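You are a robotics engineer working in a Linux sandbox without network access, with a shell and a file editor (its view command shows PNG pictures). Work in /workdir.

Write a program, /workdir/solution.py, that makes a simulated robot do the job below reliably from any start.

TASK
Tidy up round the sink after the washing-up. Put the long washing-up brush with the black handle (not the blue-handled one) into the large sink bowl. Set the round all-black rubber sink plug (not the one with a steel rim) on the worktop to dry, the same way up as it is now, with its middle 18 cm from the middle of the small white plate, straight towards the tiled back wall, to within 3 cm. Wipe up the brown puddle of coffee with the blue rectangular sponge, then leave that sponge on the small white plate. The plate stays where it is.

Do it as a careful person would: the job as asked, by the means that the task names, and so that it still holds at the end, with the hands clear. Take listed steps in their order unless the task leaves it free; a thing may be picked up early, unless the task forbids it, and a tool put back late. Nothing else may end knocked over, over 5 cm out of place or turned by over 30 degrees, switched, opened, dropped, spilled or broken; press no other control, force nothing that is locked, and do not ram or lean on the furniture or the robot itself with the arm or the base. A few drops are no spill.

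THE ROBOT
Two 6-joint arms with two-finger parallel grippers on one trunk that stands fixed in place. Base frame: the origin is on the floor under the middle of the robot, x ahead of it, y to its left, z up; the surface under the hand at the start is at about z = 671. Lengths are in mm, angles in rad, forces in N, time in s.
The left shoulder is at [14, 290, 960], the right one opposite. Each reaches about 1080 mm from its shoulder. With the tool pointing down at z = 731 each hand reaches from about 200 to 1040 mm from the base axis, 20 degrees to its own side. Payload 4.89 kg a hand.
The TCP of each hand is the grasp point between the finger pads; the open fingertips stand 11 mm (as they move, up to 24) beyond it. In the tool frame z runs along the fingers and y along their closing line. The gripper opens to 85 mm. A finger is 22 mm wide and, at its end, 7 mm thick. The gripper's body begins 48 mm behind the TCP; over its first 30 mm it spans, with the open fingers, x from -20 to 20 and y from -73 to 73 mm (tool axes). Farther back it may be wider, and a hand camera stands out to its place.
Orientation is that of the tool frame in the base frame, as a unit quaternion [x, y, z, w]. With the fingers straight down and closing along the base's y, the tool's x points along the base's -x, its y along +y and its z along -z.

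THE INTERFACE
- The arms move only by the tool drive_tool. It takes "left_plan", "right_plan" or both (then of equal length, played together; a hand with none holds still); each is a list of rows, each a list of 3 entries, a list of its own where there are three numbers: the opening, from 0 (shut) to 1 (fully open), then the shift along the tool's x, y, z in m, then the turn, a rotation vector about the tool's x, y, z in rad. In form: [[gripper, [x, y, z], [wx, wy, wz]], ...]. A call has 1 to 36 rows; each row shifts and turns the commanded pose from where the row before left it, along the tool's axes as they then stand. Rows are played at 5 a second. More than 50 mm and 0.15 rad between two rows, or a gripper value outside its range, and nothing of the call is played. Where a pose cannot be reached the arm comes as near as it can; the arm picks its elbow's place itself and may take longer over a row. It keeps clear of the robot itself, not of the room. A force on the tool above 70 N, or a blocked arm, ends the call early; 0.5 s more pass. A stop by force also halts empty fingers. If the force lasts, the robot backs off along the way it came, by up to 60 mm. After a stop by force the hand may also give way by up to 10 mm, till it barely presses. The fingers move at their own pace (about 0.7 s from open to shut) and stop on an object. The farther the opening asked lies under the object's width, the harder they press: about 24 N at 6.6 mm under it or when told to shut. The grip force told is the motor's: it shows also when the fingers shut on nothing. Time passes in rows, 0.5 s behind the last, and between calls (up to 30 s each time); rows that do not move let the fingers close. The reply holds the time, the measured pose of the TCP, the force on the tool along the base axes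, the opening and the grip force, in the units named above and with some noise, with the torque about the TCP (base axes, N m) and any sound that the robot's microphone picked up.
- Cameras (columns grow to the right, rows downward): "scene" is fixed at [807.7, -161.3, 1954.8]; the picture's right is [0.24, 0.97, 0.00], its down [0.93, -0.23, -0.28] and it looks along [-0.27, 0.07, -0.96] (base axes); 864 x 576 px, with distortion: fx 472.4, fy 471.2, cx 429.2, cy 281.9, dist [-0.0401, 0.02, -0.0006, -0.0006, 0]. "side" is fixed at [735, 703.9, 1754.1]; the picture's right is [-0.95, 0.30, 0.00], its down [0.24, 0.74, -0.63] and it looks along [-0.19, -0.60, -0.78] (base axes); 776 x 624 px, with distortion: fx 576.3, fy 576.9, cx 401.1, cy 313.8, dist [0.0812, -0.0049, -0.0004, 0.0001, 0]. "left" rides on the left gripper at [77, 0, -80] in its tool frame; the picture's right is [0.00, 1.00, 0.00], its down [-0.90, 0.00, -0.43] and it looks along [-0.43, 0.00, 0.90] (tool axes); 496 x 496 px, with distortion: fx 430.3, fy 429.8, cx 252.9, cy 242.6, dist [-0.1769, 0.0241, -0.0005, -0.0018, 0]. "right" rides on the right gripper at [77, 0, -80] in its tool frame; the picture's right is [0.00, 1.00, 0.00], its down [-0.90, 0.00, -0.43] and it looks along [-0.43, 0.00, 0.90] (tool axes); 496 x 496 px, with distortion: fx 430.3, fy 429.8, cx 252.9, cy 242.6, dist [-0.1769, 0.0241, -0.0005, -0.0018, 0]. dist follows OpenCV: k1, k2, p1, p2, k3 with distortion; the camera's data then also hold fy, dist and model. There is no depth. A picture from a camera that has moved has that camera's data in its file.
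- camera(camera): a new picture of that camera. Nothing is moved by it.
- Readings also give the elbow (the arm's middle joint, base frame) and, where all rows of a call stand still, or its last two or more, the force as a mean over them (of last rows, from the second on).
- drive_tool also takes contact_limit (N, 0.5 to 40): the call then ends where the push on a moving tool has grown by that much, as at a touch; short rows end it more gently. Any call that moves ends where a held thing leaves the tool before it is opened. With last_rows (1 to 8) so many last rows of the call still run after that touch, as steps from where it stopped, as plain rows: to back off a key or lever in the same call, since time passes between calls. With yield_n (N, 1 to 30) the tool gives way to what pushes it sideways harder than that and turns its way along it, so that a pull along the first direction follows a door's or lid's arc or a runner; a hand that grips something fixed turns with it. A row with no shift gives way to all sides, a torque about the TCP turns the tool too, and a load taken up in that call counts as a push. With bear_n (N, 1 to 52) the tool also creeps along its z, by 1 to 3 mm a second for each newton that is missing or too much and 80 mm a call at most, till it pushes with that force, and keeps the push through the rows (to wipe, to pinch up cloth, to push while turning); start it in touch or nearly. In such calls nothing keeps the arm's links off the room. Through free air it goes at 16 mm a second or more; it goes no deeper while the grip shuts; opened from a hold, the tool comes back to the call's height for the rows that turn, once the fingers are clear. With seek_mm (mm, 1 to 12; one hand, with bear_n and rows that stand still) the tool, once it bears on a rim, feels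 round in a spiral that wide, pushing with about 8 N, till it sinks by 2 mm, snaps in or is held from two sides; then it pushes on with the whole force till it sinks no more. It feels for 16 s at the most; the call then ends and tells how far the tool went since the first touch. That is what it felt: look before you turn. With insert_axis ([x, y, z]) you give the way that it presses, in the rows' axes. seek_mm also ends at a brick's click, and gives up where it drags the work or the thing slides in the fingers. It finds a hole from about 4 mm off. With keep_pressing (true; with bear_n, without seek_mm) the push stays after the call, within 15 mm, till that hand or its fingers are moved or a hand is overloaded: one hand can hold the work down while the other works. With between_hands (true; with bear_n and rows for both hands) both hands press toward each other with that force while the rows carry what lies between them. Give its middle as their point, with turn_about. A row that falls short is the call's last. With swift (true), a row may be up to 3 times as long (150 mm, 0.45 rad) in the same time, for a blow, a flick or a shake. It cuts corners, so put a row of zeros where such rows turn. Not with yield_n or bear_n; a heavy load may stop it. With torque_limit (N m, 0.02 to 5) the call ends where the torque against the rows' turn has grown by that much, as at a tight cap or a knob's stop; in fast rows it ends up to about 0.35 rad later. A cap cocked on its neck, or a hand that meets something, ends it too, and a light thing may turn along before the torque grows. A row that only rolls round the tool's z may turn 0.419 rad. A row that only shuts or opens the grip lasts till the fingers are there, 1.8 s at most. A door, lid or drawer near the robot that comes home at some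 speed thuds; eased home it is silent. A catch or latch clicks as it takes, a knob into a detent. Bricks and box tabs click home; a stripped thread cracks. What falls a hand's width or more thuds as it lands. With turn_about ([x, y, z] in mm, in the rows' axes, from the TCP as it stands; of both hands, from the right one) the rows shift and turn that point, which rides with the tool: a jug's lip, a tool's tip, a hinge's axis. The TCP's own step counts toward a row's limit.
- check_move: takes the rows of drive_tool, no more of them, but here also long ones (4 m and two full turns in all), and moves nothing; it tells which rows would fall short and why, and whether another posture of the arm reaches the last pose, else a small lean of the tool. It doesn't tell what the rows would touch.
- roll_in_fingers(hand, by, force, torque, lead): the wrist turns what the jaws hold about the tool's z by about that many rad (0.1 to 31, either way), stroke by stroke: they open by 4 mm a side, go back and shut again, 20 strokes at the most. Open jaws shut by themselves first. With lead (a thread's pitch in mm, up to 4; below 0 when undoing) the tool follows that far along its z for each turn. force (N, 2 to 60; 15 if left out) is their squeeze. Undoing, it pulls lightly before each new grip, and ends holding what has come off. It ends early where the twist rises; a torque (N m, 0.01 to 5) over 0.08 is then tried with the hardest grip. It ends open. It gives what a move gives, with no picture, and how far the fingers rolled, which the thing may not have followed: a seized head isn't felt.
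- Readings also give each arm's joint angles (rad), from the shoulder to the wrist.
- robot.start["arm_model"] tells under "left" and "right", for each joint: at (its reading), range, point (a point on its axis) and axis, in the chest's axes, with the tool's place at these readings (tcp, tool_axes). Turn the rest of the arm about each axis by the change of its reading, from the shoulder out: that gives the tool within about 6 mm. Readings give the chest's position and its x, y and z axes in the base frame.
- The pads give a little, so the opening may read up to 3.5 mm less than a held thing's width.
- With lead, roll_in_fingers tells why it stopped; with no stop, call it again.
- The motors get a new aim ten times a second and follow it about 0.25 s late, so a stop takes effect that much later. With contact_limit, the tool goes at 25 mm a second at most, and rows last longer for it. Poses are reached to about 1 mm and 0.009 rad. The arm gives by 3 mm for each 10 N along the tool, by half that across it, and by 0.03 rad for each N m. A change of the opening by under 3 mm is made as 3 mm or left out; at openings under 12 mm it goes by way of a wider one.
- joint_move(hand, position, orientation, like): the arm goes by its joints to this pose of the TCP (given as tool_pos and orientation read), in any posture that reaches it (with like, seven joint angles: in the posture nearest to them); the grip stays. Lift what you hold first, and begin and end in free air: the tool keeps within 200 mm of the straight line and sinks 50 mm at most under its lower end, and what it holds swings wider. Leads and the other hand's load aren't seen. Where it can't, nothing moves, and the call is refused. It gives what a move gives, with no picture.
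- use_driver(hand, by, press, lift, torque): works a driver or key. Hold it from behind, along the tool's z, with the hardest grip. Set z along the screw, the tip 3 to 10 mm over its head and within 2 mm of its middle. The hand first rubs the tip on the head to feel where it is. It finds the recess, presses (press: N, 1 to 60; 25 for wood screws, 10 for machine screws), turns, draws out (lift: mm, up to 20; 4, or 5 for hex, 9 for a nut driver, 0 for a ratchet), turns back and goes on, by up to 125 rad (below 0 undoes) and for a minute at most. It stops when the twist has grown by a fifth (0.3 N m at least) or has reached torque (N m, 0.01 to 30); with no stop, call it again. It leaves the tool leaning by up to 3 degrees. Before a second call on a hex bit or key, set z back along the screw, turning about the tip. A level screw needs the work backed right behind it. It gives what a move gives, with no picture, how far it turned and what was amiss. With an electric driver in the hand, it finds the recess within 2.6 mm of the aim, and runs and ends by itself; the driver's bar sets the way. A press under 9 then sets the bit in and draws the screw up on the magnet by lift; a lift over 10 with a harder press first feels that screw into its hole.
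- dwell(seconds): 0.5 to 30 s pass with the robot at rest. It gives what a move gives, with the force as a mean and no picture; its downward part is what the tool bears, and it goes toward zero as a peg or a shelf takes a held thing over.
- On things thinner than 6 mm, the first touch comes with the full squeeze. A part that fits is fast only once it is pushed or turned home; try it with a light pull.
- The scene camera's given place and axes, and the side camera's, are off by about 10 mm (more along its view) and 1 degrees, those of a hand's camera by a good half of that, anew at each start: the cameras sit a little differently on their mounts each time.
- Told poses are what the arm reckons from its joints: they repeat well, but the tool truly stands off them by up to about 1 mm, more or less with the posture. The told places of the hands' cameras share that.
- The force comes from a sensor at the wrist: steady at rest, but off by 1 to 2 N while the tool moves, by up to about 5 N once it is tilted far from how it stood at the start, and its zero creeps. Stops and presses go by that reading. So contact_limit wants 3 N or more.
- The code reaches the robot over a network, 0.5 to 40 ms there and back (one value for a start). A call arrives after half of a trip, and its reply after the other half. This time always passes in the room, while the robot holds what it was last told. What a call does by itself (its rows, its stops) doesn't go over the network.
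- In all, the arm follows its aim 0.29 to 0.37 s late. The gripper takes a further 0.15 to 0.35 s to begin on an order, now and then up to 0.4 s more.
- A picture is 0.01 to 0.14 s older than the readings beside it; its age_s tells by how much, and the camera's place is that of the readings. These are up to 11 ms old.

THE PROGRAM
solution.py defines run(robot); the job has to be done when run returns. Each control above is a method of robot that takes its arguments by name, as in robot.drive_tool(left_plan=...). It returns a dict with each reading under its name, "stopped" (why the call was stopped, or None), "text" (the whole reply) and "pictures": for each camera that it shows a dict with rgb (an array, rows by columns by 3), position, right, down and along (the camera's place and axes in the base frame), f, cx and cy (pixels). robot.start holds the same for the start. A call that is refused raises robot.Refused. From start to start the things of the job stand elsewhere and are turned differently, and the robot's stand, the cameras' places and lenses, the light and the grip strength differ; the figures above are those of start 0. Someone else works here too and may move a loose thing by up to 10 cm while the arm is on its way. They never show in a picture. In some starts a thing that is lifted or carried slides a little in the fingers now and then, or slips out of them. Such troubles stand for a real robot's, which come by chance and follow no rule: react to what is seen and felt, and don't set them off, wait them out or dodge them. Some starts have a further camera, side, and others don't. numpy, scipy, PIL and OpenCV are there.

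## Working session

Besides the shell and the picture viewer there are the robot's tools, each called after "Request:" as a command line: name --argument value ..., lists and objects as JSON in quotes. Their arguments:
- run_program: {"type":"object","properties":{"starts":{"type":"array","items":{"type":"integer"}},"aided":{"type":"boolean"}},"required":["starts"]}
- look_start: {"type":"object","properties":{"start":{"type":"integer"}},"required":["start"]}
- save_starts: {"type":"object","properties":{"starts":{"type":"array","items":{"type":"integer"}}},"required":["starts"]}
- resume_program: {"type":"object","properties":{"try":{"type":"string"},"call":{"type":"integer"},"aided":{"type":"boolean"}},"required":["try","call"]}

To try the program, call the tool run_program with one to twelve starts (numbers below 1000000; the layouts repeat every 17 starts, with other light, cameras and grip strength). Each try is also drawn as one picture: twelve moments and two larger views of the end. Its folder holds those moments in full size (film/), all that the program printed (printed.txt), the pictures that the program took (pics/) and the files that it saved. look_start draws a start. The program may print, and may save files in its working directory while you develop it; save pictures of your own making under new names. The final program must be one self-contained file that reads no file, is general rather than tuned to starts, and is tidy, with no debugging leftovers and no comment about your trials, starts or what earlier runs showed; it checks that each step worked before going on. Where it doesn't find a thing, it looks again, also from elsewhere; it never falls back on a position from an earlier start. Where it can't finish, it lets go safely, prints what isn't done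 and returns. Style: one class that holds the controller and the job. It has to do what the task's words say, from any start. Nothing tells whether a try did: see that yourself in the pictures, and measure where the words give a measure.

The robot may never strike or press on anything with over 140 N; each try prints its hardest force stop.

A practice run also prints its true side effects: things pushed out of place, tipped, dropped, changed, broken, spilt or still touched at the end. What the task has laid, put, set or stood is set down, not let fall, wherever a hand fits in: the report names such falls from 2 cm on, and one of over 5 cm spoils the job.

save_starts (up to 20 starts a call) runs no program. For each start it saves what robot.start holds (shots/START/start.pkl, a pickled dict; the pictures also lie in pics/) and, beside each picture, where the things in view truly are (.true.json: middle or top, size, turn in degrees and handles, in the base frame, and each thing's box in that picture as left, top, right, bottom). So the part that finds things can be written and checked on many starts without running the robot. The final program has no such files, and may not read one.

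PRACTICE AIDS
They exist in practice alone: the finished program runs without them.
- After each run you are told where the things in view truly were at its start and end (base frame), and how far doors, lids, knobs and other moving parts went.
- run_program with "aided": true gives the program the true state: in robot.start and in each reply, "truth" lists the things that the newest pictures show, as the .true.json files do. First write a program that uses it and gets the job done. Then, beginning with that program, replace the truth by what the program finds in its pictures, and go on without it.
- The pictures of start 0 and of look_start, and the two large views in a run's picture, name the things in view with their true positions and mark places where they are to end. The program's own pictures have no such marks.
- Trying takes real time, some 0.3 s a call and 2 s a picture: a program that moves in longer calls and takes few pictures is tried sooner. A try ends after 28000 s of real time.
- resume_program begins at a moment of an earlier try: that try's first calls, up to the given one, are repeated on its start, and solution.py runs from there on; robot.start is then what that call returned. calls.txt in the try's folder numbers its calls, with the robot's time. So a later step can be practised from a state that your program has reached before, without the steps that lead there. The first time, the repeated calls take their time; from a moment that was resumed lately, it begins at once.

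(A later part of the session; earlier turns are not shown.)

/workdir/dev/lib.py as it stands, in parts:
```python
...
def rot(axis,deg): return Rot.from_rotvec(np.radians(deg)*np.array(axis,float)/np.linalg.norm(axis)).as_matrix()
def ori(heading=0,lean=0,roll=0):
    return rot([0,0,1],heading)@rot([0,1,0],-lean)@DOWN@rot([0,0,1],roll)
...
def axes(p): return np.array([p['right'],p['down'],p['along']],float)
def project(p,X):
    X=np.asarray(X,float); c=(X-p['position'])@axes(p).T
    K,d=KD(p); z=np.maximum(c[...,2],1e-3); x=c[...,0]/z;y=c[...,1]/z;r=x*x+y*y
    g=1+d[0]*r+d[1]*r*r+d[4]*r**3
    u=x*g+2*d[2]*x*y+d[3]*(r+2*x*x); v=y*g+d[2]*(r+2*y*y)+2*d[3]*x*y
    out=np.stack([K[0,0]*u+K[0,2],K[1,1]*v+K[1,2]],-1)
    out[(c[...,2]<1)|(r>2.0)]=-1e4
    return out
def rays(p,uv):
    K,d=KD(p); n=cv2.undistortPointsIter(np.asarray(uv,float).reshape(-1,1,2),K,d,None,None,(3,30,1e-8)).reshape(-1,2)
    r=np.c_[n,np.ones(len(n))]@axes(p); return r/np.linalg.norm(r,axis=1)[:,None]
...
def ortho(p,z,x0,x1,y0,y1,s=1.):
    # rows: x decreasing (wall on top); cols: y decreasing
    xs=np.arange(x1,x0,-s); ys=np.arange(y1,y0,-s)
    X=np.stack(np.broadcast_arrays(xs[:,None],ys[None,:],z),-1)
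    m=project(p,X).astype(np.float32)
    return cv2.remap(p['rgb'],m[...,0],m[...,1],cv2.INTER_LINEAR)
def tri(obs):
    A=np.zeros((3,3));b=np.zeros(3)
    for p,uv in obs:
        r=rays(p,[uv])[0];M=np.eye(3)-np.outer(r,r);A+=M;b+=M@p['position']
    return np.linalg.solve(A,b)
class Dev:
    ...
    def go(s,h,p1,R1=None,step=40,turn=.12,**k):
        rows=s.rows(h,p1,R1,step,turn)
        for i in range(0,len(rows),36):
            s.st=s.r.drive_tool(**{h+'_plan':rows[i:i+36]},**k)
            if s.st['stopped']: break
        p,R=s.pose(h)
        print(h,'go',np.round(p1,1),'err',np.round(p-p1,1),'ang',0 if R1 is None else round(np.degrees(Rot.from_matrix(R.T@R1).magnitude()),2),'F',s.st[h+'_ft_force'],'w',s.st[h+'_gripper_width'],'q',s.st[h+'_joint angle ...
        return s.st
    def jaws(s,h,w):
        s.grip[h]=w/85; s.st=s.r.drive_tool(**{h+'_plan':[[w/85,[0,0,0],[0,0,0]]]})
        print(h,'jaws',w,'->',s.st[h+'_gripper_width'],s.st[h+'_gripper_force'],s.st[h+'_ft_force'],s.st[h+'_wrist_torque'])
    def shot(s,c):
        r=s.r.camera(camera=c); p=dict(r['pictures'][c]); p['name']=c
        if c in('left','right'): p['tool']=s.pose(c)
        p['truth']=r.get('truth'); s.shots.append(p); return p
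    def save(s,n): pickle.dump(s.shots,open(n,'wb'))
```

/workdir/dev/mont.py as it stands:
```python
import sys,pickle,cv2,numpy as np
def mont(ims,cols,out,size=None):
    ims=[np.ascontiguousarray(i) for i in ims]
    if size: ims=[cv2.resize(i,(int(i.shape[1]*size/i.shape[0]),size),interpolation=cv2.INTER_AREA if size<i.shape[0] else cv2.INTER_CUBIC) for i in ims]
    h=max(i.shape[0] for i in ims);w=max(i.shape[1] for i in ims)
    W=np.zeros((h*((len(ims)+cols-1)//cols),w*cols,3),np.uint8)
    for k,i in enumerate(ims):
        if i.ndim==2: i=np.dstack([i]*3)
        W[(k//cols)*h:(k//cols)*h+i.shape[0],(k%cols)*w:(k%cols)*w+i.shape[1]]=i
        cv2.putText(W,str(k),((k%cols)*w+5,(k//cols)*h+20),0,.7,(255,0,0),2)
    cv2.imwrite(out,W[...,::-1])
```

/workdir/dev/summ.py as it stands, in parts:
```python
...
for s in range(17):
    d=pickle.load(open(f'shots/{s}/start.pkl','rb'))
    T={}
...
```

View /workdir/dev/z.png

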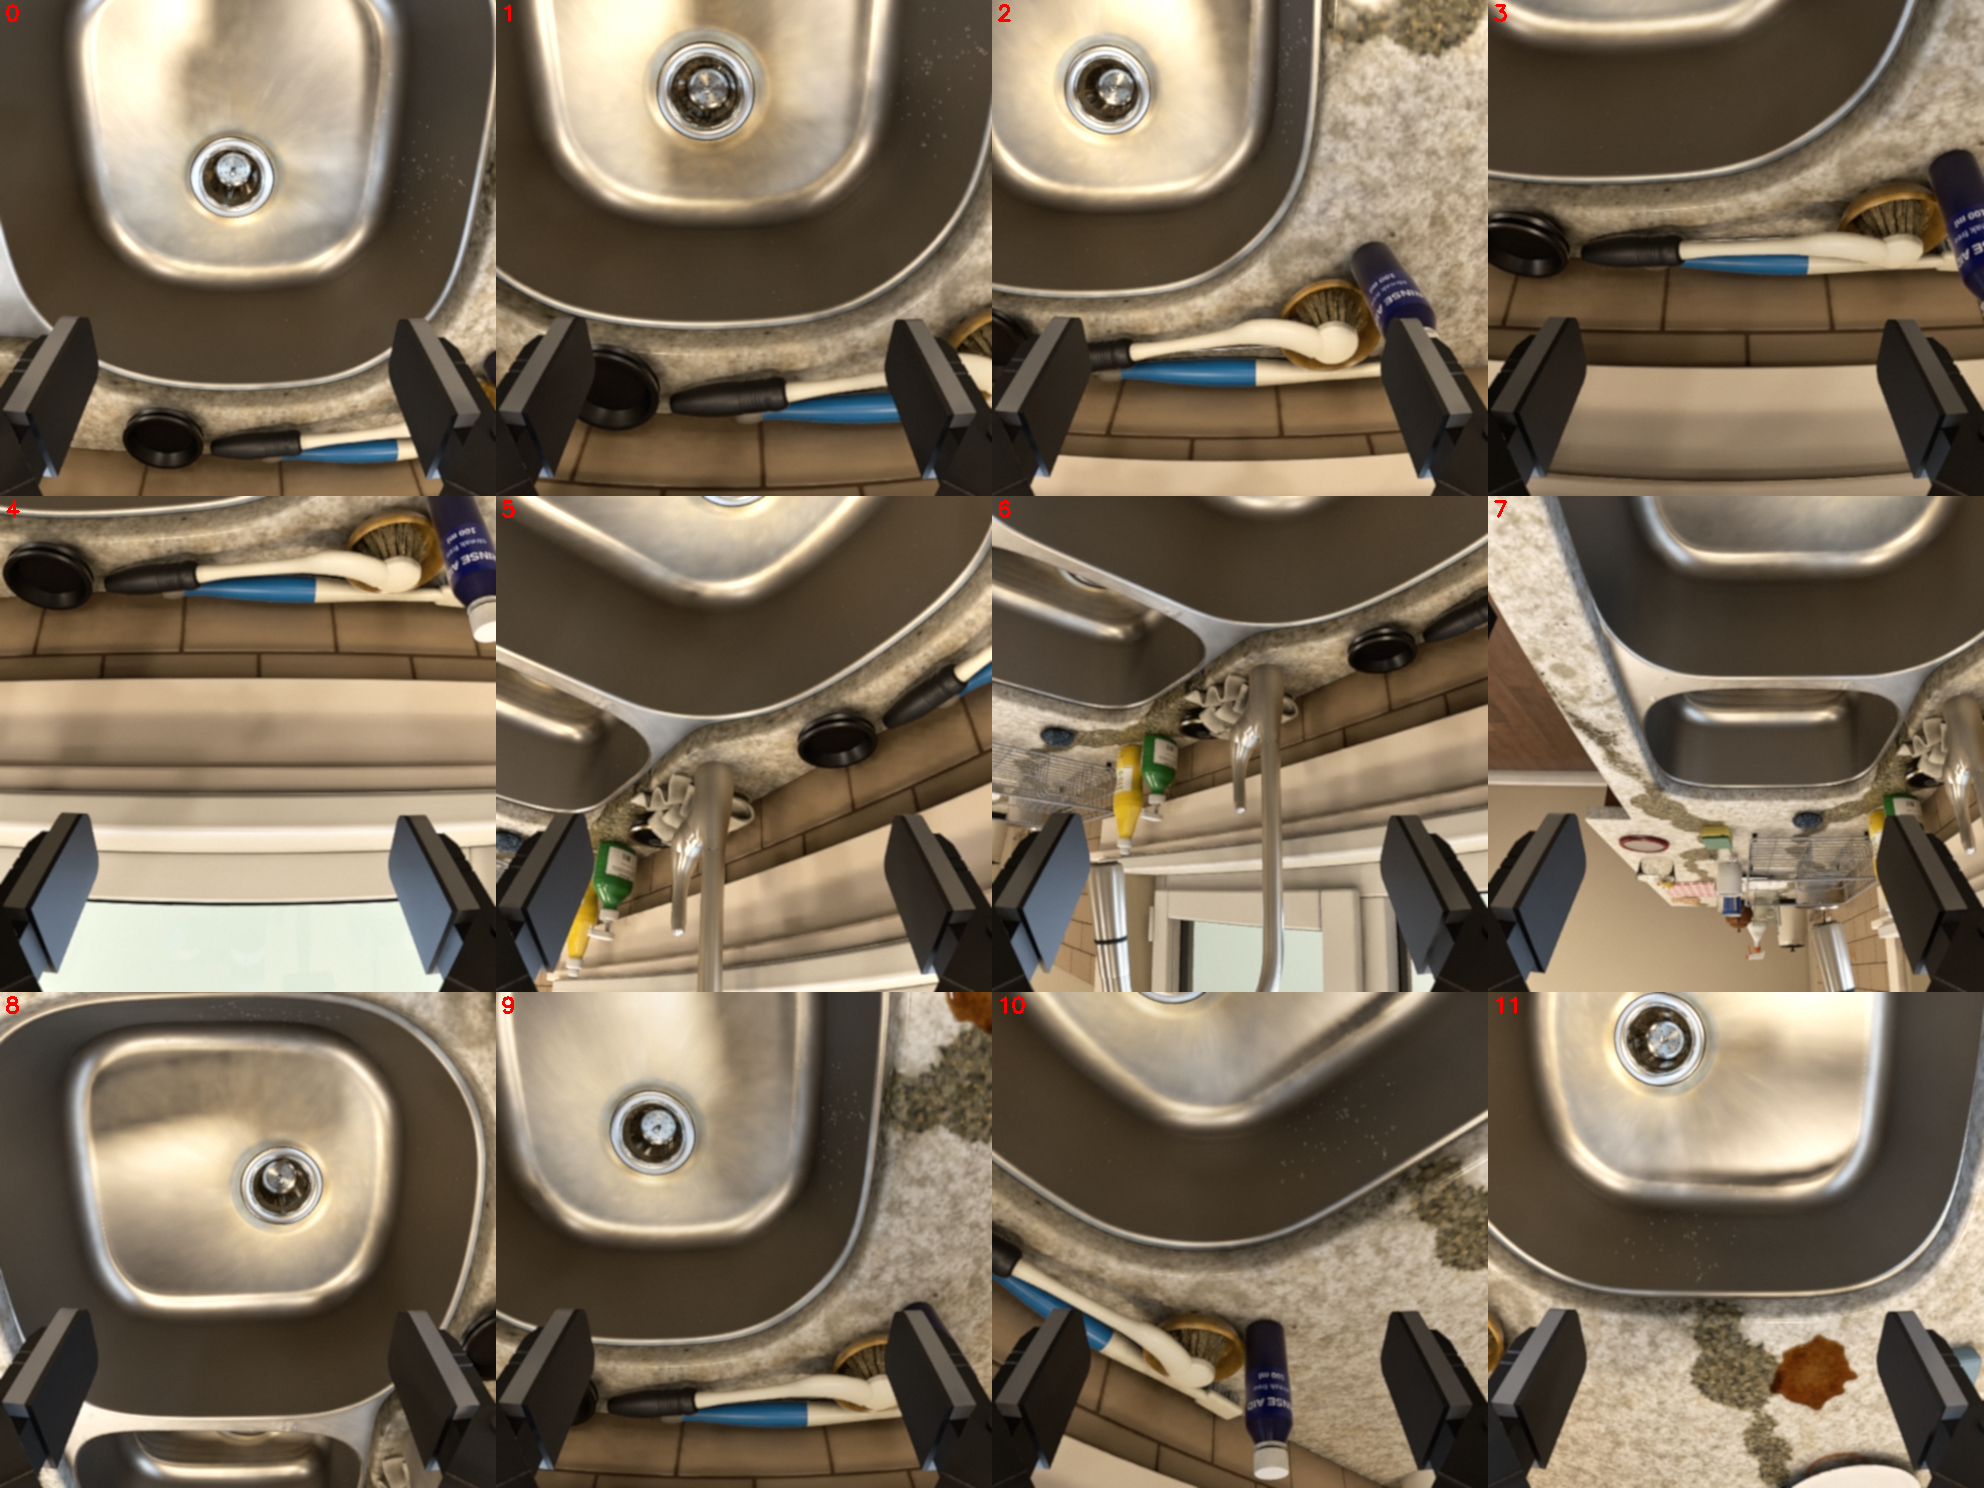

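```bash
cd /workdir; cat > dev/calib.py <<'E'
import sys; sys.path.insert(0,'/workdir/dev')
from lib import *
from scipy.optimize import least_squares
def corrected(p,m):
    q=dict(p); A=axes(p)
    q['position']=p['position']+A.T@m[:3]
    B=Rot.from_rotvec(m[3:]).as_matrix()@A
    q['right'],q['down'],q['along']=B
    return q
def calibrate(S):
    sift=cv2.SIFT_create(1500,contrastThreshold=.015)
    F=[]
    for p in S:
        g=cv2.cvtColor(p['rgb'],cv2.COLOR_RGB2GRAY); m=np.full(g.shape,255,np.uint8); m[300:,:110]=0;m[300:,380:]=0
        k,d=sift.detectAndCompute(g,m); F.append((np.array([a.pt for a in k]),d))
    M=[]
    for i in range(len(S)):
        for j in range(i):
            mm=[a for a,b in cv2.BFMatcher().knnMatch(F[i][1],F[j][1],2) if a.distance<.8*b.distance]
            if len(mm)<5 or np.linalg.norm(S[i]['position']-S[j]['position'])<40: continue
            ri=rays(S[i],F[i][0][[a.queryIdx for a in mm]])@axes(S[i]).T; rj=rays(S[j],F[j][0][[a.trainIdx for a in mm]])@axes(S[j]).T
            M.append([i,j,ri,rj])
    def res(m,each=False):
        C=[corrected(p,m) for p in S];out=[]
        for i,j,ri,rj in M:
            a=ri@axes(C[i]);b=rj@axes(C[j]);t=C[j]['position']-C[i]['position']
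            na=np.cross(t,a);nb=np.cross(t,b)
            out.append(430*(na*b).sum(1)/np.sqrt((na**2).sum(1)+(nb**2).sum(1)))
        return out if each else np.r_[np.concatenate(out),m[:3]/8,m[3:]/.015]
    m=np.zeros(6)
    for th in (15,5,2,1.2):
        for e,r in zip(M,res(m,True)): k=np.abs(r)<th; e[2]=e[2][k];e[3]=e[3][k]
        s=least_squares(res,m,loss='cauchy',f_scale=th/3,x_scale=[1,1,1,.003,.003,.003]);m=s.x
        print(th,len(s.fun),np.median(abs(s.fun)).round(2),m[:3].round(2),np.degrees(m[3:]).round(2))
    return m
E
python3 - <<'E'
import sys; sys.path.insert(0,'dev')
from calib import *
from mont import *
S=[p for p in pickle.load(open('runs/002_start0/shots.pkl','rb')) if p['name']=='right']
m=calibrate(S)
C=[corrected(p,m) for p in S]
pickle.dump(C,open('dev/C0.pkl','wb'))
def grid(im,x0,x1,y0,y1,s):
    im=im.copy()
    for x in range(int(np.ceil(x0/50))*50,int(x1),50):
        r=int((x1-x)/s); im[r,::3]=(0,255,0); cv2.putText(im,str(x),(0,r),0,.4,(0,255,0))
    for y in range(int(np.ceil(y0/50))*50,int(y1),50):
        c=int((y1-y)/s); im[::3,min(c,im.shape[1]-1)]=(0,255,0); cv2.putText(im,str(y),(c,12),0,.4,(0,255,0))
    return im
b=(350,1000,-620,50)
mont([grid(ortho(C[i],910,*b,.8),*b,.8) for i in (0,9,12,10)],2,'dev/z.png')
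E
```

```text
15 5463 0.32 [-0.57  2.04 -3.29] [-0.09 -0.74  0.06]
5 5150 0.29 [ 0.13  2.22 -3.34] [-0.12 -0.67  0.09]
2 4942 0.27 [ 0.33  2.22 -3.34] [-0.12 -0.64  0.09]
1.2 4780 0.26 [ 0.28  2.24 -3.34] [-0.12 -0.65  0.08]
```

View /workdir/dev/z.png

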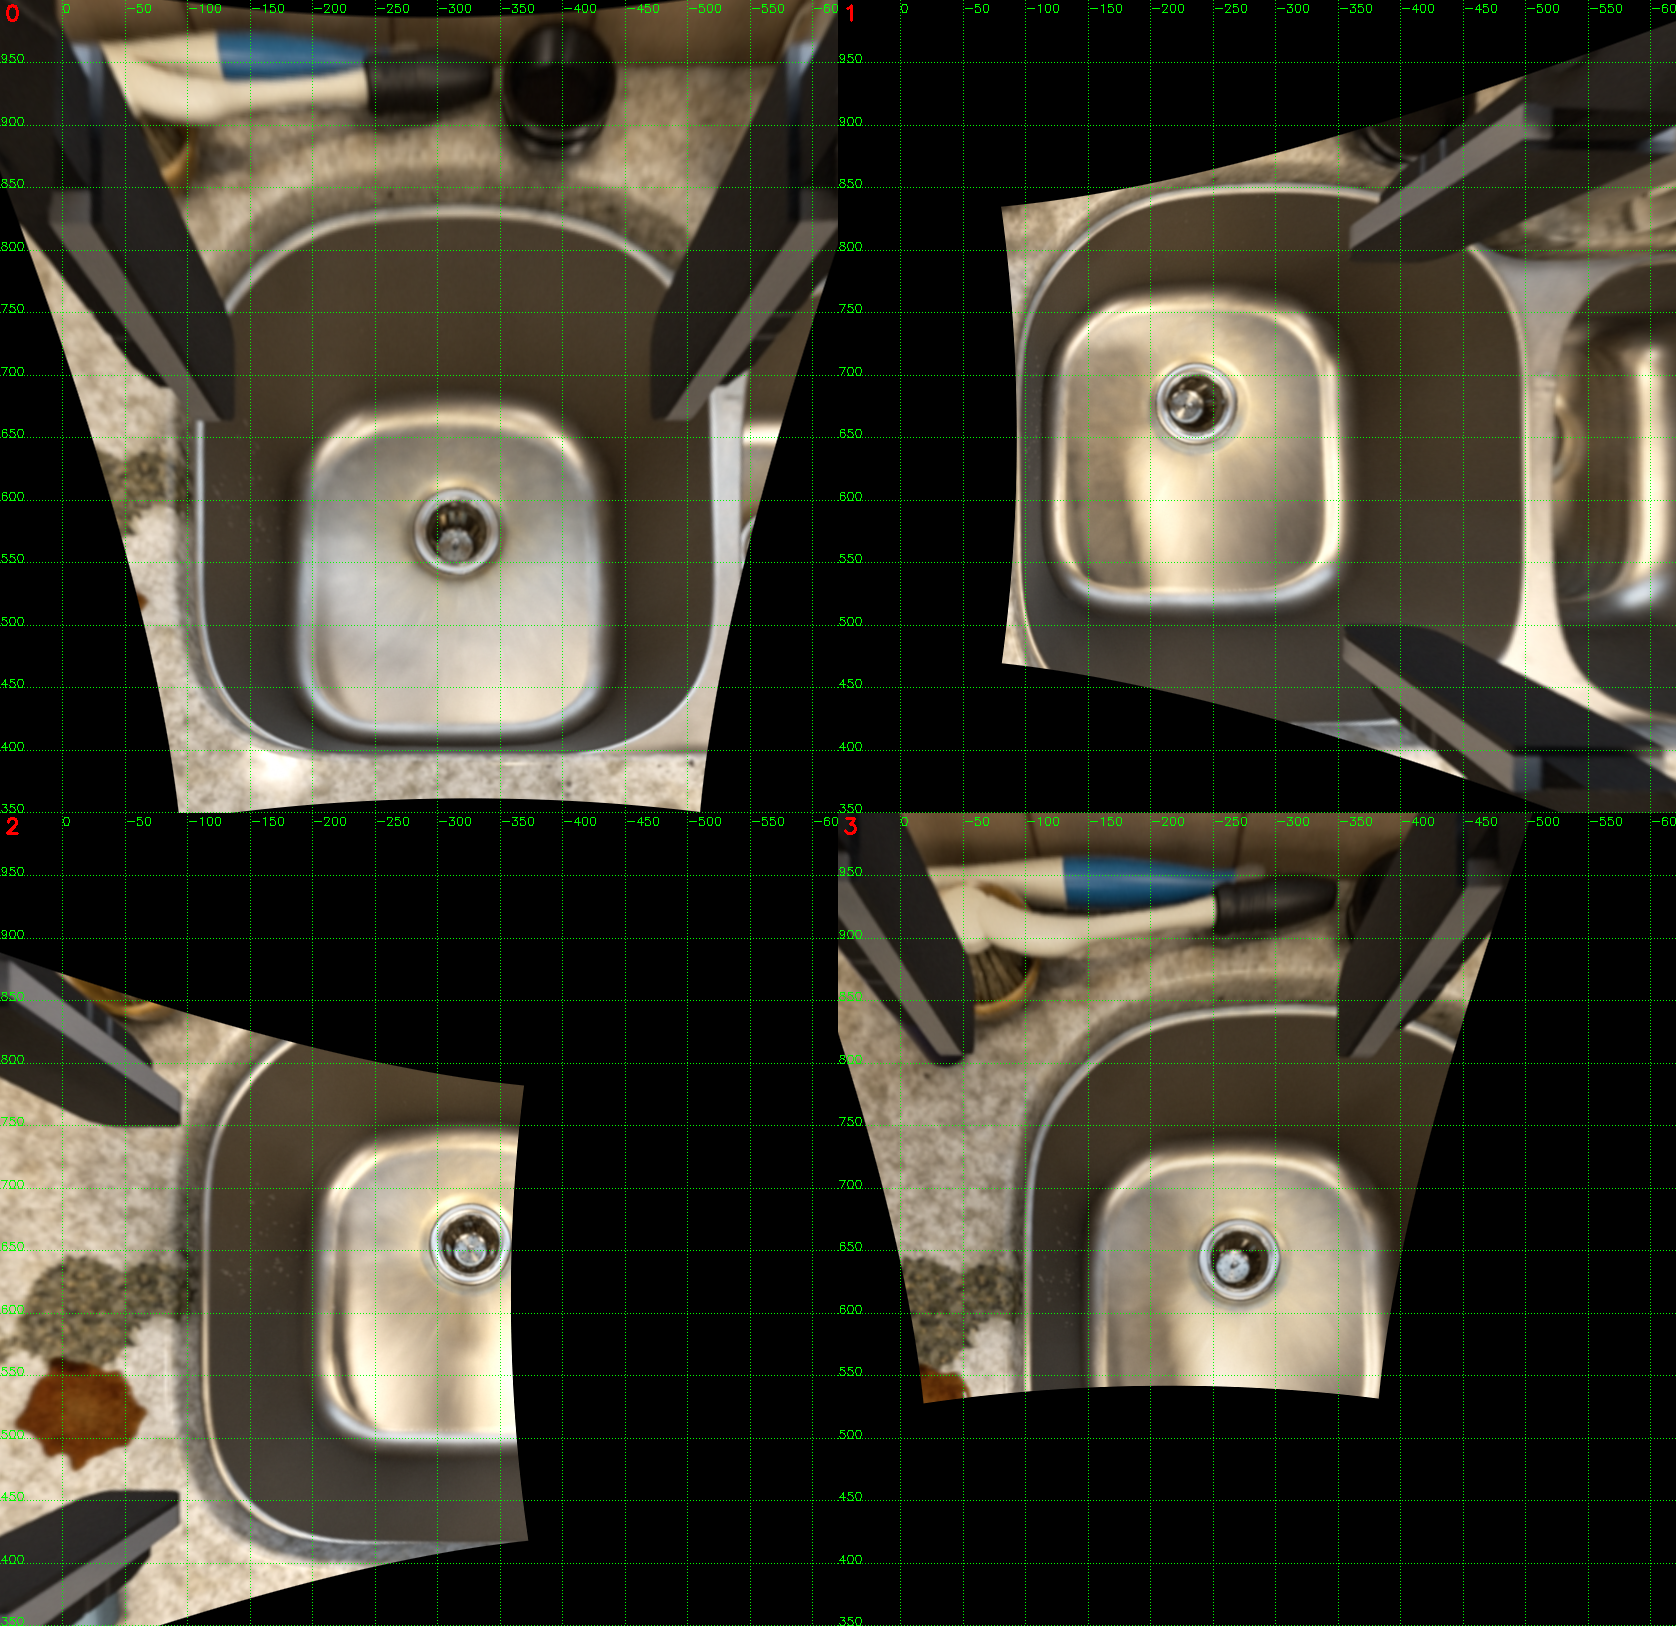

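```bash
cd /workdir; python3 - <<'E'
import sys; sys.path.insert(0,'dev')
from calib import *
from mont import *
C=pickle.load(open('dev/C0.pkl','rb'))
# rays in xz plane for horizontal edges seen along centre column
from scipy.signal import find_peaks
W=np.full((900,900,3),255,np.uint8)
def P(x,z): return (int((x-800)*3),int((1200-z)*3))
cols=[(255,0,0),(0,160,0),(0,0,255),(200,0,200),(0,150,150),(150,100,0)]
for k,i in enumerate((2,3,4,5)):
    p=C[i]; g=cv2.GaussianBlur(p['rgb'][:,215:245].astype(float).mean((1,2)).reshape(-1,1),(1,3),0).ravel()
    d=np.abs(np.gradient(g)); pk,_=find_peaks(d,height=2.5,distance=4)
    out=[]
    for v in pk:
        r=rays(p,[[230,v]])[0]; a=p['position']; 
        X=a+r*(947-a[0])/r[0]
        if X[2]>960:
            out.append((int(v),int(X[2]),int(np.gradient(g)[v])))
            b=a+r*900; cv2.line(W,P(a[0],a[2]),P(b[0],b[2]),cols[k],1)
    print(i,p['position'].round(),out)
for s in (1,3,10,13,14,7,0,9):
    d=pickle.load(open(f'shots/{s}/start.pkl','rb'))
    print(s,d['pictures']['scene']['position'])
sc=pickle.load(open('shots/0/start.pkl','rb'))['pictures']
# vertical-plane rectifications
def vert(p,y,x0=750,x1=1050,z0=880,z1=1400,s=1.):
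    xs=np.arange(x0,x1,s);zs=np.arange(z1,z0,-s)
    X=np.stack(np.broadcast_arrays(xs[None,:],y,zs[:,None]),-1);m=project(p,X).astype(np.float32)
    im=cv2.remap(p['rgb'],m[...,0],m[...,1],cv2.INTER_CUBIC)
    for x in range(x0,x1,50): im[::4,int((x-x0)/s)]=(0,255,0); cv2.putText(im,str(x),(int((x-x0)/s),40),0,.4,(0,255,0))
    for z in range(900,z1,50): im[int((z1-z)/s),::4]=(0,255,0); cv2.putText(im,str(z),(0,int((z1-z)/s)),0,.4,(0,255,0))
    return im
d1=pickle.load(open('shots/15/start.pkl','rb'))['pictures']
d2=pickle.load(open('shots/16/start.pkl','rb'))['pictures']
mont([vert(sc['side'],-542,550,1050,s=.8),vert(C[7],-542,550,1050,s=.8),vert(d1['side'],-442,550,1050,s=.8),vert(sc['side'],100,750,1100,z1=1250,s=.6),cv2.resize(d2['side']['rgb'],(625,502)),cv2.resize(d1['side']['rgb'],(625,502))],3,'dev/z.png')
E
```

```text
2 [ 645. -281. 1185.] [(27, 8641, 3), (32, 11271, 3), (45, 130829, 4), (476, 975, -3), (487, 985, -11), (491, 989, 10)]
3 [ 644. -151. 1234.] [(427, 974, -3), (436, 984, -13), (440, 989, 11), (456, 1005, -2), (461, 1010, 36)]
4 [ 591. -201. 1135.] [(330, 985, -13), (334, 989, 10), (361, 1014, -5), (368, 1020, 34), (411, 1057, -2), (468, 1101, -7), (477, 1108, -6), (481, 1111, 17)]
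5 [ 587. -202. 1206.] [(147, 976, -3), (155, 985, -16), (178, 1011, -2), (182, 1015, 38), (216, 1050, -4), (266, 1097, -10), (271, 1102, 19), (293, 1121, -10), (297, 1125, 6), (301, 1128, 20), (331, 1154, 11), (335, 1157, 7), (339, 1161, -2), (356, 1175, -22), (402, 1212, 7), (406, 1215, -57)]
1 [ 604.5 -199.4 1984.6]
3 [ 229.6  161.9 1934.8]
10 [ 483.4 -136.1 1998.3]
13 [ 471.  -226.7 1938.4]
14 [ 421.4  -89.6 1996. ]
7 [ 761.5  169.  1994. ]
0 [ 807.7 -161.3 1954.8]
9 [ 856.4 -147.6 1951.4]
```

View /workdir/dev/z.png

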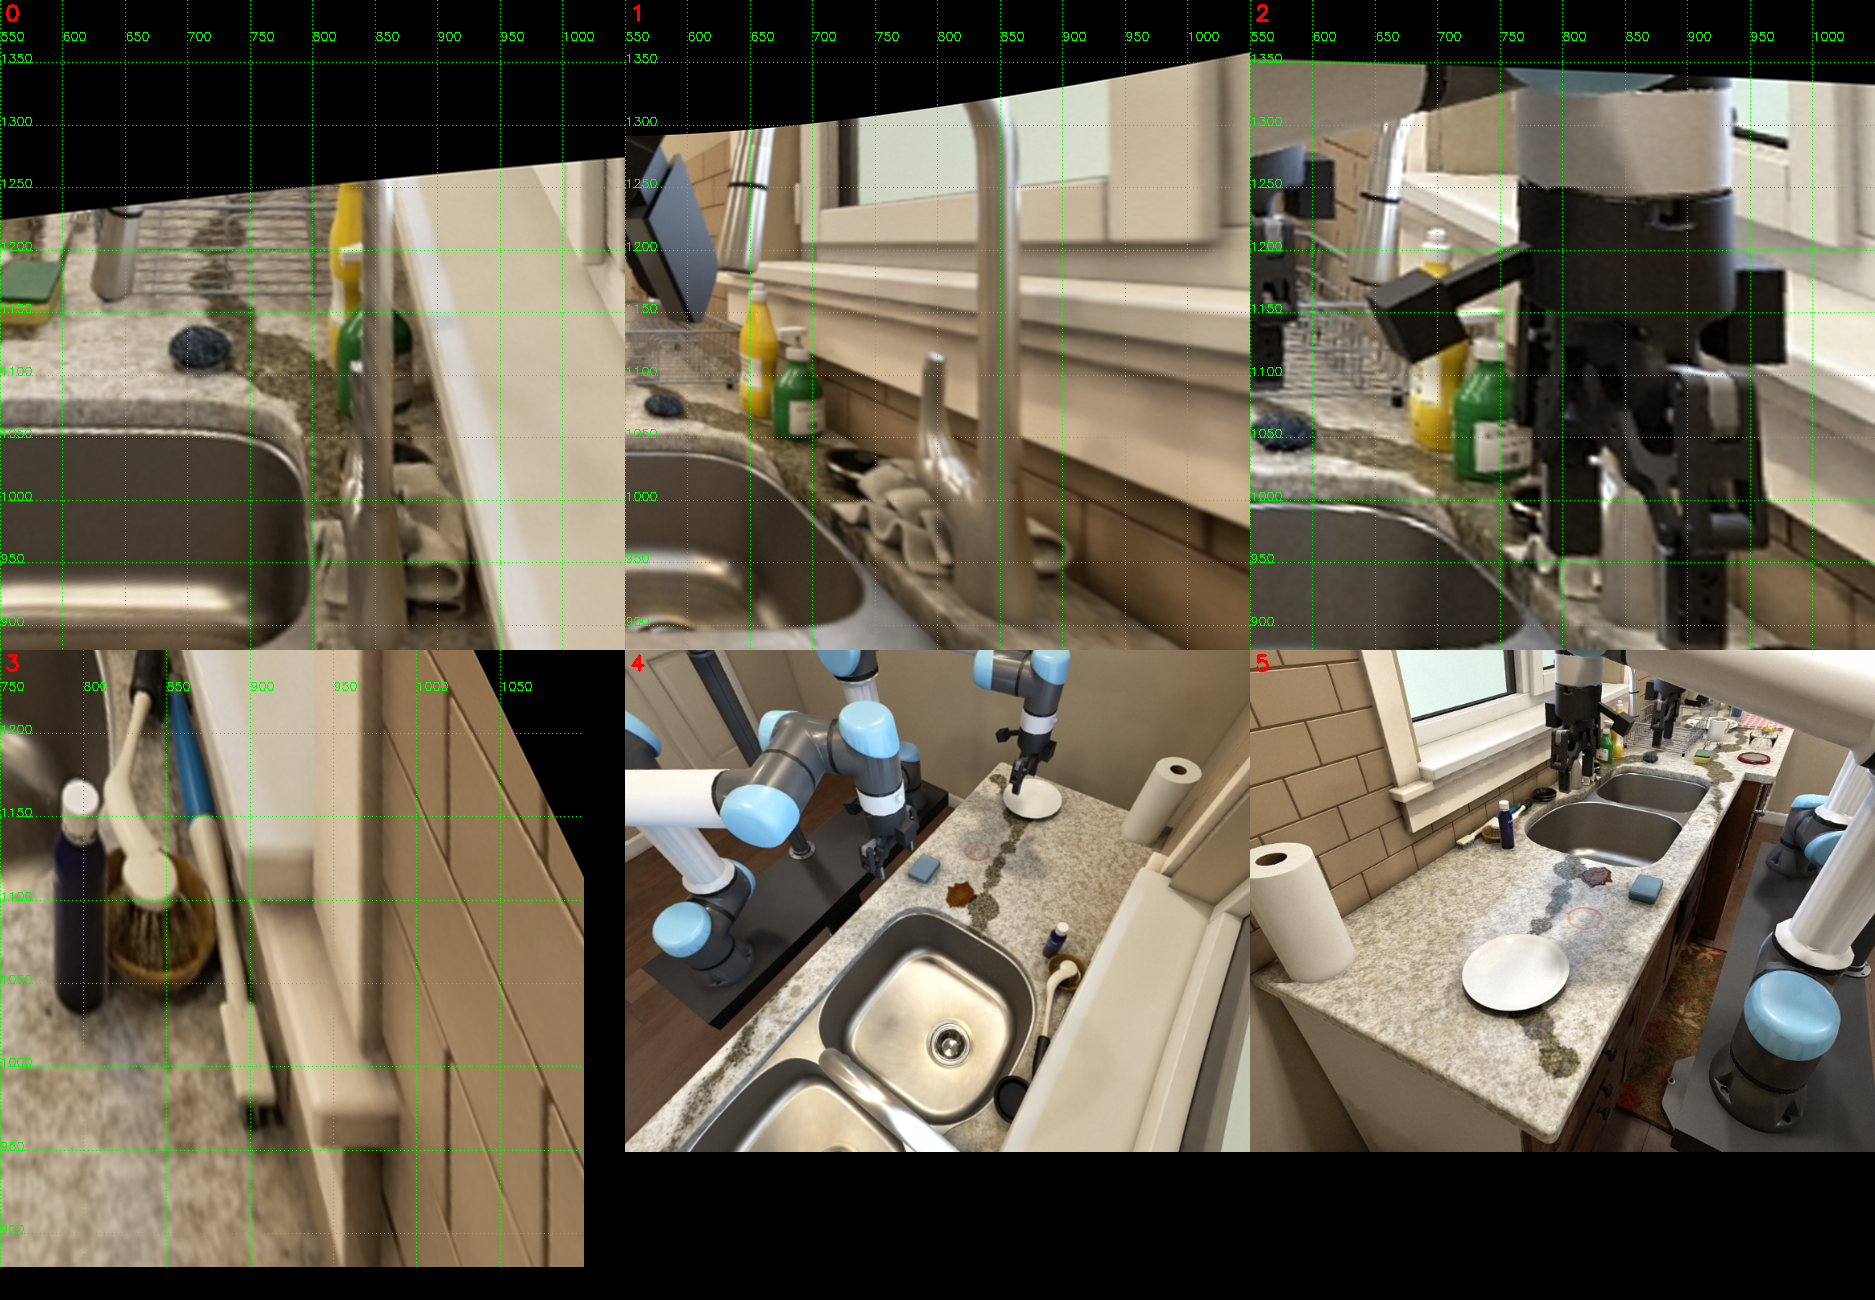

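```bash
cd /workdir; cat > dev/kin.py <<'E'
import sys; sys.path.insert(0,'/workdir/dev')
from lib import *
J=[0,1,3,4,5,6]
class Arm:
    def __init__(s,start,h):
        m=start['arm_model'][h]; c=np.array(start['chest position'])
        s.q0=np.array(m['at'])[J]; s.pt=np.array(m['point'])[J]+c; s.ax=np.array(m['axis'])[J]; s.ax/=np.linalg.norm(s.ax,axis=1)[:,None]
        s.rng=np.array(m['range'])[J]; s.p0=np.array(m['tcp'])+c; s.R0=Rot.from_matrix(np.array(m['tool_axes']).T).as_matrix()
    def fk(s,q):
        T=Rot.from_rotvec(s.ax*(q-s.q0)[:,None]).as_matrix(); R=np.eye(3);t=np.zeros(3);P=[];A=[]
        for i in range(6):
            P.append(R@s.pt[i]+t);A.append(R@s.ax[i]); R=R@T[i]; t=P[-1]-R@s.pt[i]
        return R@s.p0+t,R@s.R0,np.array(P),np.array(A)
    def ik(s,p,R,q):
        q=q.copy()
        for it in range(40):
            a,B,P,A=s.fk(q); e=np.r_[(p-a)/300,Rot.from_matrix(R@B.T).as_rotvec()]
            if np.linalg.norm(e)<1e-3: return q
            Jm=np.r_[np.cross(A,a-P).T/300,A.T]; d=Jm.T@np.linalg.solve(Jm@Jm.T+1e-3*np.eye(6),e)
            q=np.clip(q+d*min(1,.4/abs(d).max()),s.rng[:,0]+.1,s.rng[:,1]-.1)
        return None
    def balls(s,q,w=40):
        p,R,P,A=s.fk(q); z=R[:,2]
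        u=lambda v:v/np.linalg.norm(v)
        seg=[(P[2],P[3],45,12),(P[3]-25*u(P[4]-P[3]),P[4],45,5),(P[4]-25*u(P[5]-P[4]),P[5],45,5),(P[5]-25*z,p-100*z,45,6)]
        B=[np.c_[np.linspace(a,b,n),np.full(n,r)] for a,b,r,n in seg]
        loc=np.array([[85,0,-95,30],[0,w/4+33,-62,22],[0,-w/4-33,-62,22]])
        B.append(np.c_[p+loc[:,:3]@R.T,loc[:,3]])
        return np.vstack(B)
def boxd(X,lo,hi):
    d=np.maximum(np.array(lo)-X,X-np.array(hi)); return np.linalg.norm(np.maximum(d,0),axis=1)+np.minimum(d.max(1),0)
a=np.linspace(0,np.pi,12)
TAP=np.vstack([np.linspace([851,-542,910],[851,-542,1290],16),np.c_[755+96*np.cos(a),np.full(12,-542),1290+96*np.sin(a)],np.linspace([659,-542,1290],[641,-542,1190],5)])
def dist(X):
    D={}
    e=np.abs(X[:,:2]-[632,-313])-[228-130,212-130]; hole=-(np.linalg.norm(np.maximum(e,0),axis=1)+np.minimum(e.max(1),0)-130)
    D['top']=np.minimum(np.where((hole>0)&(X[:,2]>910),np.hypot(hole,X[:,2]-910),np.maximum(hole,X[:,2]-910)),X[:,2]-668)
    D['sill']=np.minimum(np.minimum(947-X[:,0],boxd(X,[897,-2e3,1108],[1e4,150,1168])),boxd(X,[920,-2e3,1025],[1e4,150,3e3]))
    D['tap']=np.linalg.norm(X[:,None]-TAP,axis=2).min(1)-20
    D['bottle']=np.linalg.norm(X-np.c_[np.full(len(X),814),np.full(len(X),-36),np.clip(X[:,2],910,1035)],axis=1)-20
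    return D
def clear(B,off):
    D=dist(B[:,:3]-np.r_[off,0]); return {k:int((v-B[:,3]).min()) for k,v in D.items()}
E
python3 - <<'E'
import sys; sys.path.insert(0,'dev')
from kin import *
st=pickle.load(open('shots/0/start.pkl','rb')); A=Arm(st,'right')
print('check',A.fk(np.array([0.386, -0.049, 1.726, 1.979, 2.302, 1.136]))[0])
def test(p,R,off,w=40):
    q=A.ik(np.array(p,float)+np.r_[off,0],R,A.q0)
    return None if q is None else (clear(A.balls(q,w),off),q.round(2).tolist())
for off in([-50,0],[0,0],[50,50],[50,100],[0,100]):
    print('off',off)
    for lean in(10,20,30): print(' brush',lean,test([872,-190,941],ori(-15,lean,-90),off))
    for hd,lean in((0,25),(-30,25),(-45,30),(-45,40)):
        c=np.array([895,-389,930.]);R=ori(hd,lean); print(' plug',hd,lean,test(c-38*R[:,1],R,off))
E
```

```text
check [ 550.16860044 -250.28205339 1200.61017743]
off [-50, 0]
 brush 10 ({'top': 65, 'sill': 1, 'tap': 140, 'bottle': 89}, [0.14, 0.71, 1.17, 2.04, 1.64, -1.17])
 brush 20 ({'top': 58, 'sill': 9, 'tap': 151, 'bottle': 80}, [0.17, 0.66, 1.33, 2.31, 1.71, -1.16])
 brush 30 ({'top': 49, 'sill': 20, 'tap': 164, 'bottle': 73}, [0.19, 0.64, 1.45, 2.57, 1.79, -1.17])
 plug 0 25 ({'top': 54, 'sill': 22, 'tap': -9, 'bottle': 310}, [-0.21, 0.61, 1.5, 2.54, 1.48, -0.19])
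 plug -30 25 ({'top': 54, 'sill': 35, 'tap': 15, 'bottle': 279}, [-0.13, 0.6, 1.52, 2.52, 1.74, 0.36])
 plug -45 30 ({'top': 51, 'sill': 37, 'tap': 44, 'bottle': 245}, [-0.07, 0.61, 1.53, 2.54, 1.91, 0.65])
 plug -45 40 ({'top': 45, 'sill': 46, 'tap': 76, 'bottle': 235}, [-0.03, 0.63, 1.6, 2.78, 2.03, 0.62])
off [0, 0]
 brush 10 ({'top': 65, 'sill': 1, 'tap': 141, 'bottle': 89}, [0.14, 0.83, 0.95, 1.94, 1.64, -1.18])
 brush 20 ({'top': 58, 'sill': 9, 'tap': 154, 'bottle': 80}, [0.16, 0.77, 1.13, 2.22, 1.71, -1.18])
 brush 30 ({'top': 49, 'sill': 20, 'tap': 168, 'bottle': 73}, [0.18, 0.74, 1.27, 2.5, 1.79, -1.18])
 plug 0 25 ({'top': 54, 'sill': 22, 'tap': -5, 'bottle': 310}, [-0.19, 0.71, 1.32, 2.46, 1.49, -0.18])
 plug -30 25 ({'top': 54, 'sill': 35, 'tap': 17, 'bottle': 279}, [-0.12, 0.7, 1.33, 2.44, 1.74, 0.37])
 plug -45 30 ({'top': 51, 'sill': 37, 'tap': 47, 'bottle': 245}, [-0.06, 0.71, 1.34, 2.46, 1.91, 0.65])
 plug -45 40 ({'top': 45, 'sill': 46, 'tap': 81, 'bottle': 235}, [-0.03, 0.72, 1.43, 2.7, 2.03, 0.63])
off [50, 50]
 brush 10 ({'top': 65, 'sill': 1, 'tap': 131, 'bottle': 89}, [0.19, 1.06, 0.53, 1.74, 1.65, -1.13])
 brush 20 ({'top': 58, 'sill': 9, 'tap': 144, 'bottle': 80}, [0.21, 0.95, 0.8, 2.06, 1.73, -1.13])
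 brush 30 ({'top': 49, 'sill': 20, 'tap': 161, 'bottle': 73}, [0.23, 0.9, 0.98, 2.35, 1.81, -1.14])
 plug 0 25 ({'top': 54, 'sill': 22, 'tap': -3, 'bottle': 310}, [-0.12, 0.83, 1.1, 2.36, 1.52, -0.11])
 plug -30 25 ({'top': 54, 'sill': 35, 'tap': 11, 'bottle': 279}, [-0.05, 0.83, 1.1, 2.32, 1.77, 0.44])
 plug -45 30 ({'top': 51, 'sill': 37, 'tap': 40, 'bottle': 245}, [0.01, 0.84, 1.11, 2.33, 1.93, 0.72])
 plug -45 40 ({'top': 45, 'sill': 46, 'tap': 75, 'bottle': 239}, [0.04, 0.84, 1.2, 2.56, 2.06, 0.69])
off [50, 100]
 brush 10 ({'top': 65, 'sill': 1, 'tap': 119, 'bottle': 89}, [0.24, 1.16, 0.32, 1.64, 1.65, -1.07])
 brush 20 ({'top': 58, 'sill': 9, 'tap': 132, 'bottle': 80}, [0.27, 1.02, 0.67, 1.99, 1.74, -1.07])
 brush 30 ({'top': 49, 'sill': 20, 'tap': 148, 'bottle': 73}, [0.29, 0.96, 0.87, 2.28, 1.84, -1.08])
 plug 0 25 ({'top': 54, 'sill': 22, 'tap': -5, 'bottle': 310}, [-0.05, 0.85, 1.08, 2.36, 1.55, -0.05])
 plug -30 25 ({'top': 54, 'sill': 35, 'tap': 3, 'bottle': 279}, [0.02, 0.84, 1.07, 2.29, 1.79, 0.5])
 plug -45 30 ({'top': 51, 'sill': 37, 'tap': 31, 'bottle': 245}, [0.07, 0.86, 1.06, 2.28, 1.96, 0.78])
 plug -45 40 ({'top': 45, 'sill': 46, 'tap': 64, 'bottle': 240}, [0.11, 0.86, 1.15, 2.5, 2.09, 0.76])
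off [0, 100]
 brush 10 ({'top': 65, 'sill': 1, 'tap': 110, 'bottle': 89}, [0.26, 0.94, 0.74, 1.84, 1.66, -1.06])
 brush 20 ({'top': 58, 'sill': 9, 'tap': 125, 'bottle': 80}, [0.28, 0.87, 0.95, 2.12, 1.75, -1.05])
 brush 30 ({'top': 49, 'sill': 20, 'tap': 141, 'bottle': 73}, [0.31, 0.84, 1.1, 2.38, 1.84, -1.07])
 plug 0 25 ({'top': 54, 'sill': 22, 'tap': -12, 'bottle': 310}, [-0.06, 0.73, 1.29, 2.46, 1.55, -0.05])
 plug -30 25 ({'top': 54, 'sill': 35, 'tap': -1, 'bottle': 279}, [0.02, 0.73, 1.28, 2.39, 1.79, 0.5])
 plug -45 30 ({'top': 51, 'sill': 37, 'tap': 24, 'bottle': 245}, [0.08, 0.74, 1.27, 2.38, 1.96, 0.79])
 plug -45 40 ({'top': 45, 'sill': 46, 'tap': 56, 'bottle': 240}, [0.11, 0.76, 1.35, 2.59, 2.1, 0.77])
```

```bash
cd /workdir; python3 - <<'E'
import sys; sys.path.insert(0,'dev')
from calib import *
C=pickle.load(open('dev/C0.pkl','rb'))
for n,o in dict(junction={4:(192,250),3:(139,350),5:(196,77),11:(17,272),6:(456,181),10:(199,406)},end={4:(96,250),5:(106,85),6:(391,226),10:(112,411)},head={4:(418,246),3:(342,341),5:(401,78),11:(204,376)},plug={5:(48,84),6:(341,250),7:(390,158),1:(163,441)},drain={0:(233,243),1:(232,177),2:(210,92),3:(116,90),9:(281,193),12:(172,49)}).items():
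    X=tri([(C[i],uv) for i,uv in o.items()]); print(n,X.round(1),[np.abs(project(C[i],X[None])[0]-uv).max().round(1) for i,uv in o.items()])
E
cat > dev/explore2.py <<'E'
def run(robot):
    d=Dev(robot)
    d.go('left',[400,400,1250],ori())
    d.go('right',[680,-230,1120],ori(0,10)); d.shot('right')
    d.go('right',[800,-200,1150],ori(0,0)); d.shot('right')
    R=ori(15,25,-90); g=np.array([872,-190,941.])
    d.go('right',[790,-210,1100],R); d.shot('right')
    d.go('right',g-R[:,2]*90,R); d.shot('right')
    d.jaws('right',40)
    d.go('right',g-R[:,2]*45,R); d.shot('right')
    d.go('right',g,R,contact_limit=6); d.shot('right'); d.shot('side'); d.shot('scene')
    d.jaws('right',0); d.shot('right')
    d.go('right',g+[-8,0,40],R,step=15); d.shot('right')
    d.go('right',g+[-40,-55,70],R,step=20); d.shot('right'); d.shot('side')
    d.go('right',[640,-280,1020],R,step=30); d.shot('right'); d.shot('side')
    for hd in (-45,-105,-165): d.go('right',[600,-270,1000],ori(hd,25,-90))
    R=ori(-165,25,-90)
    d.go('right',[570,-310,850],R);d.shot('right'); d.shot('side')
    d.go('right',[570,-310,730],R,step=20);
    d.go('right',[570,-310,680],R,contact_limit=3);d.shot('right'); d.shot('side')
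    d.jaws('right',45); d.shot('right')
    d.go('right',[600,-290,850],R);d.shot('right');
    d.go('right',[600,-250,1050],R);d.shot('right'); d.shot('scene')
    for hd in (-105,-45): d.go('right',[600,-250,1100],ori(hd,10,-90))
    d.go('right',[600,-250,1100],ori());d.shot('right')
    d.save('shots.pkl')
E
cat dev/lib.py dev/explore2.py > solution.py
```

```text
junction [ 892.4 -248.8  936.6] [np.float64(1.5), np.float64(1.9), np.float64(0.6), np.float64(3.3), np.float64(3.6), np.float64(1.5)]
end [ 922.3 -342.6  918.4] [np.float64(0.5), np.float64(0.9), np.float64(1.9), np.float64(0.8)]
head [871.3 -67.3 947.8] [np.float64(5.0), np.float64(3.7), np.float64(2.7), np.float64(3.1)]
plug [ 893.3 -388.8  937.5] [np.float64(0.4), np.float64(1.0), np.float64(0.3), np.float64(1.0)]
drain [ 697.9 -323.6  652.1] [np.float64(0.6), np.float64(0.7), np.float64(0.3), np.float64(0.0), np.float64(0.7), np.float64(0.5)]
```

```bash
cd /workdir; python3 - <<'E'
s=open('dev/explore2.py').read()
s=s.replace("R=ori(15,25,-90); g=np.array([872,-190,941.])","""R=ori(17.7,25,-90); g=np.array([873.5,-190,946.]); ax=np.array([-.3,.937,.18])
    z=R[:,2]; y=np.cross(z,ax); y*=np.sign(y@R[:,1])/np.linalg.norm(y); R=np.c_[np.cross(y,z),y,z]; R0=R; print(R)""")
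s=s.replace("d.go('right',[600,-270,1000],ori(hd,25,-90))","d.go('right',[600,-270,1000],rot([0,0,1],hd-17.7)@R0)").replace("R=ori(-165,25,-90)","R=rot([0,0,1],-165-17.7)@R0")
open('dev/explore2.py','w').write(s)
E
cat dev/lib.py dev/explore2.py > solution.py
```

```text
(no output)
```

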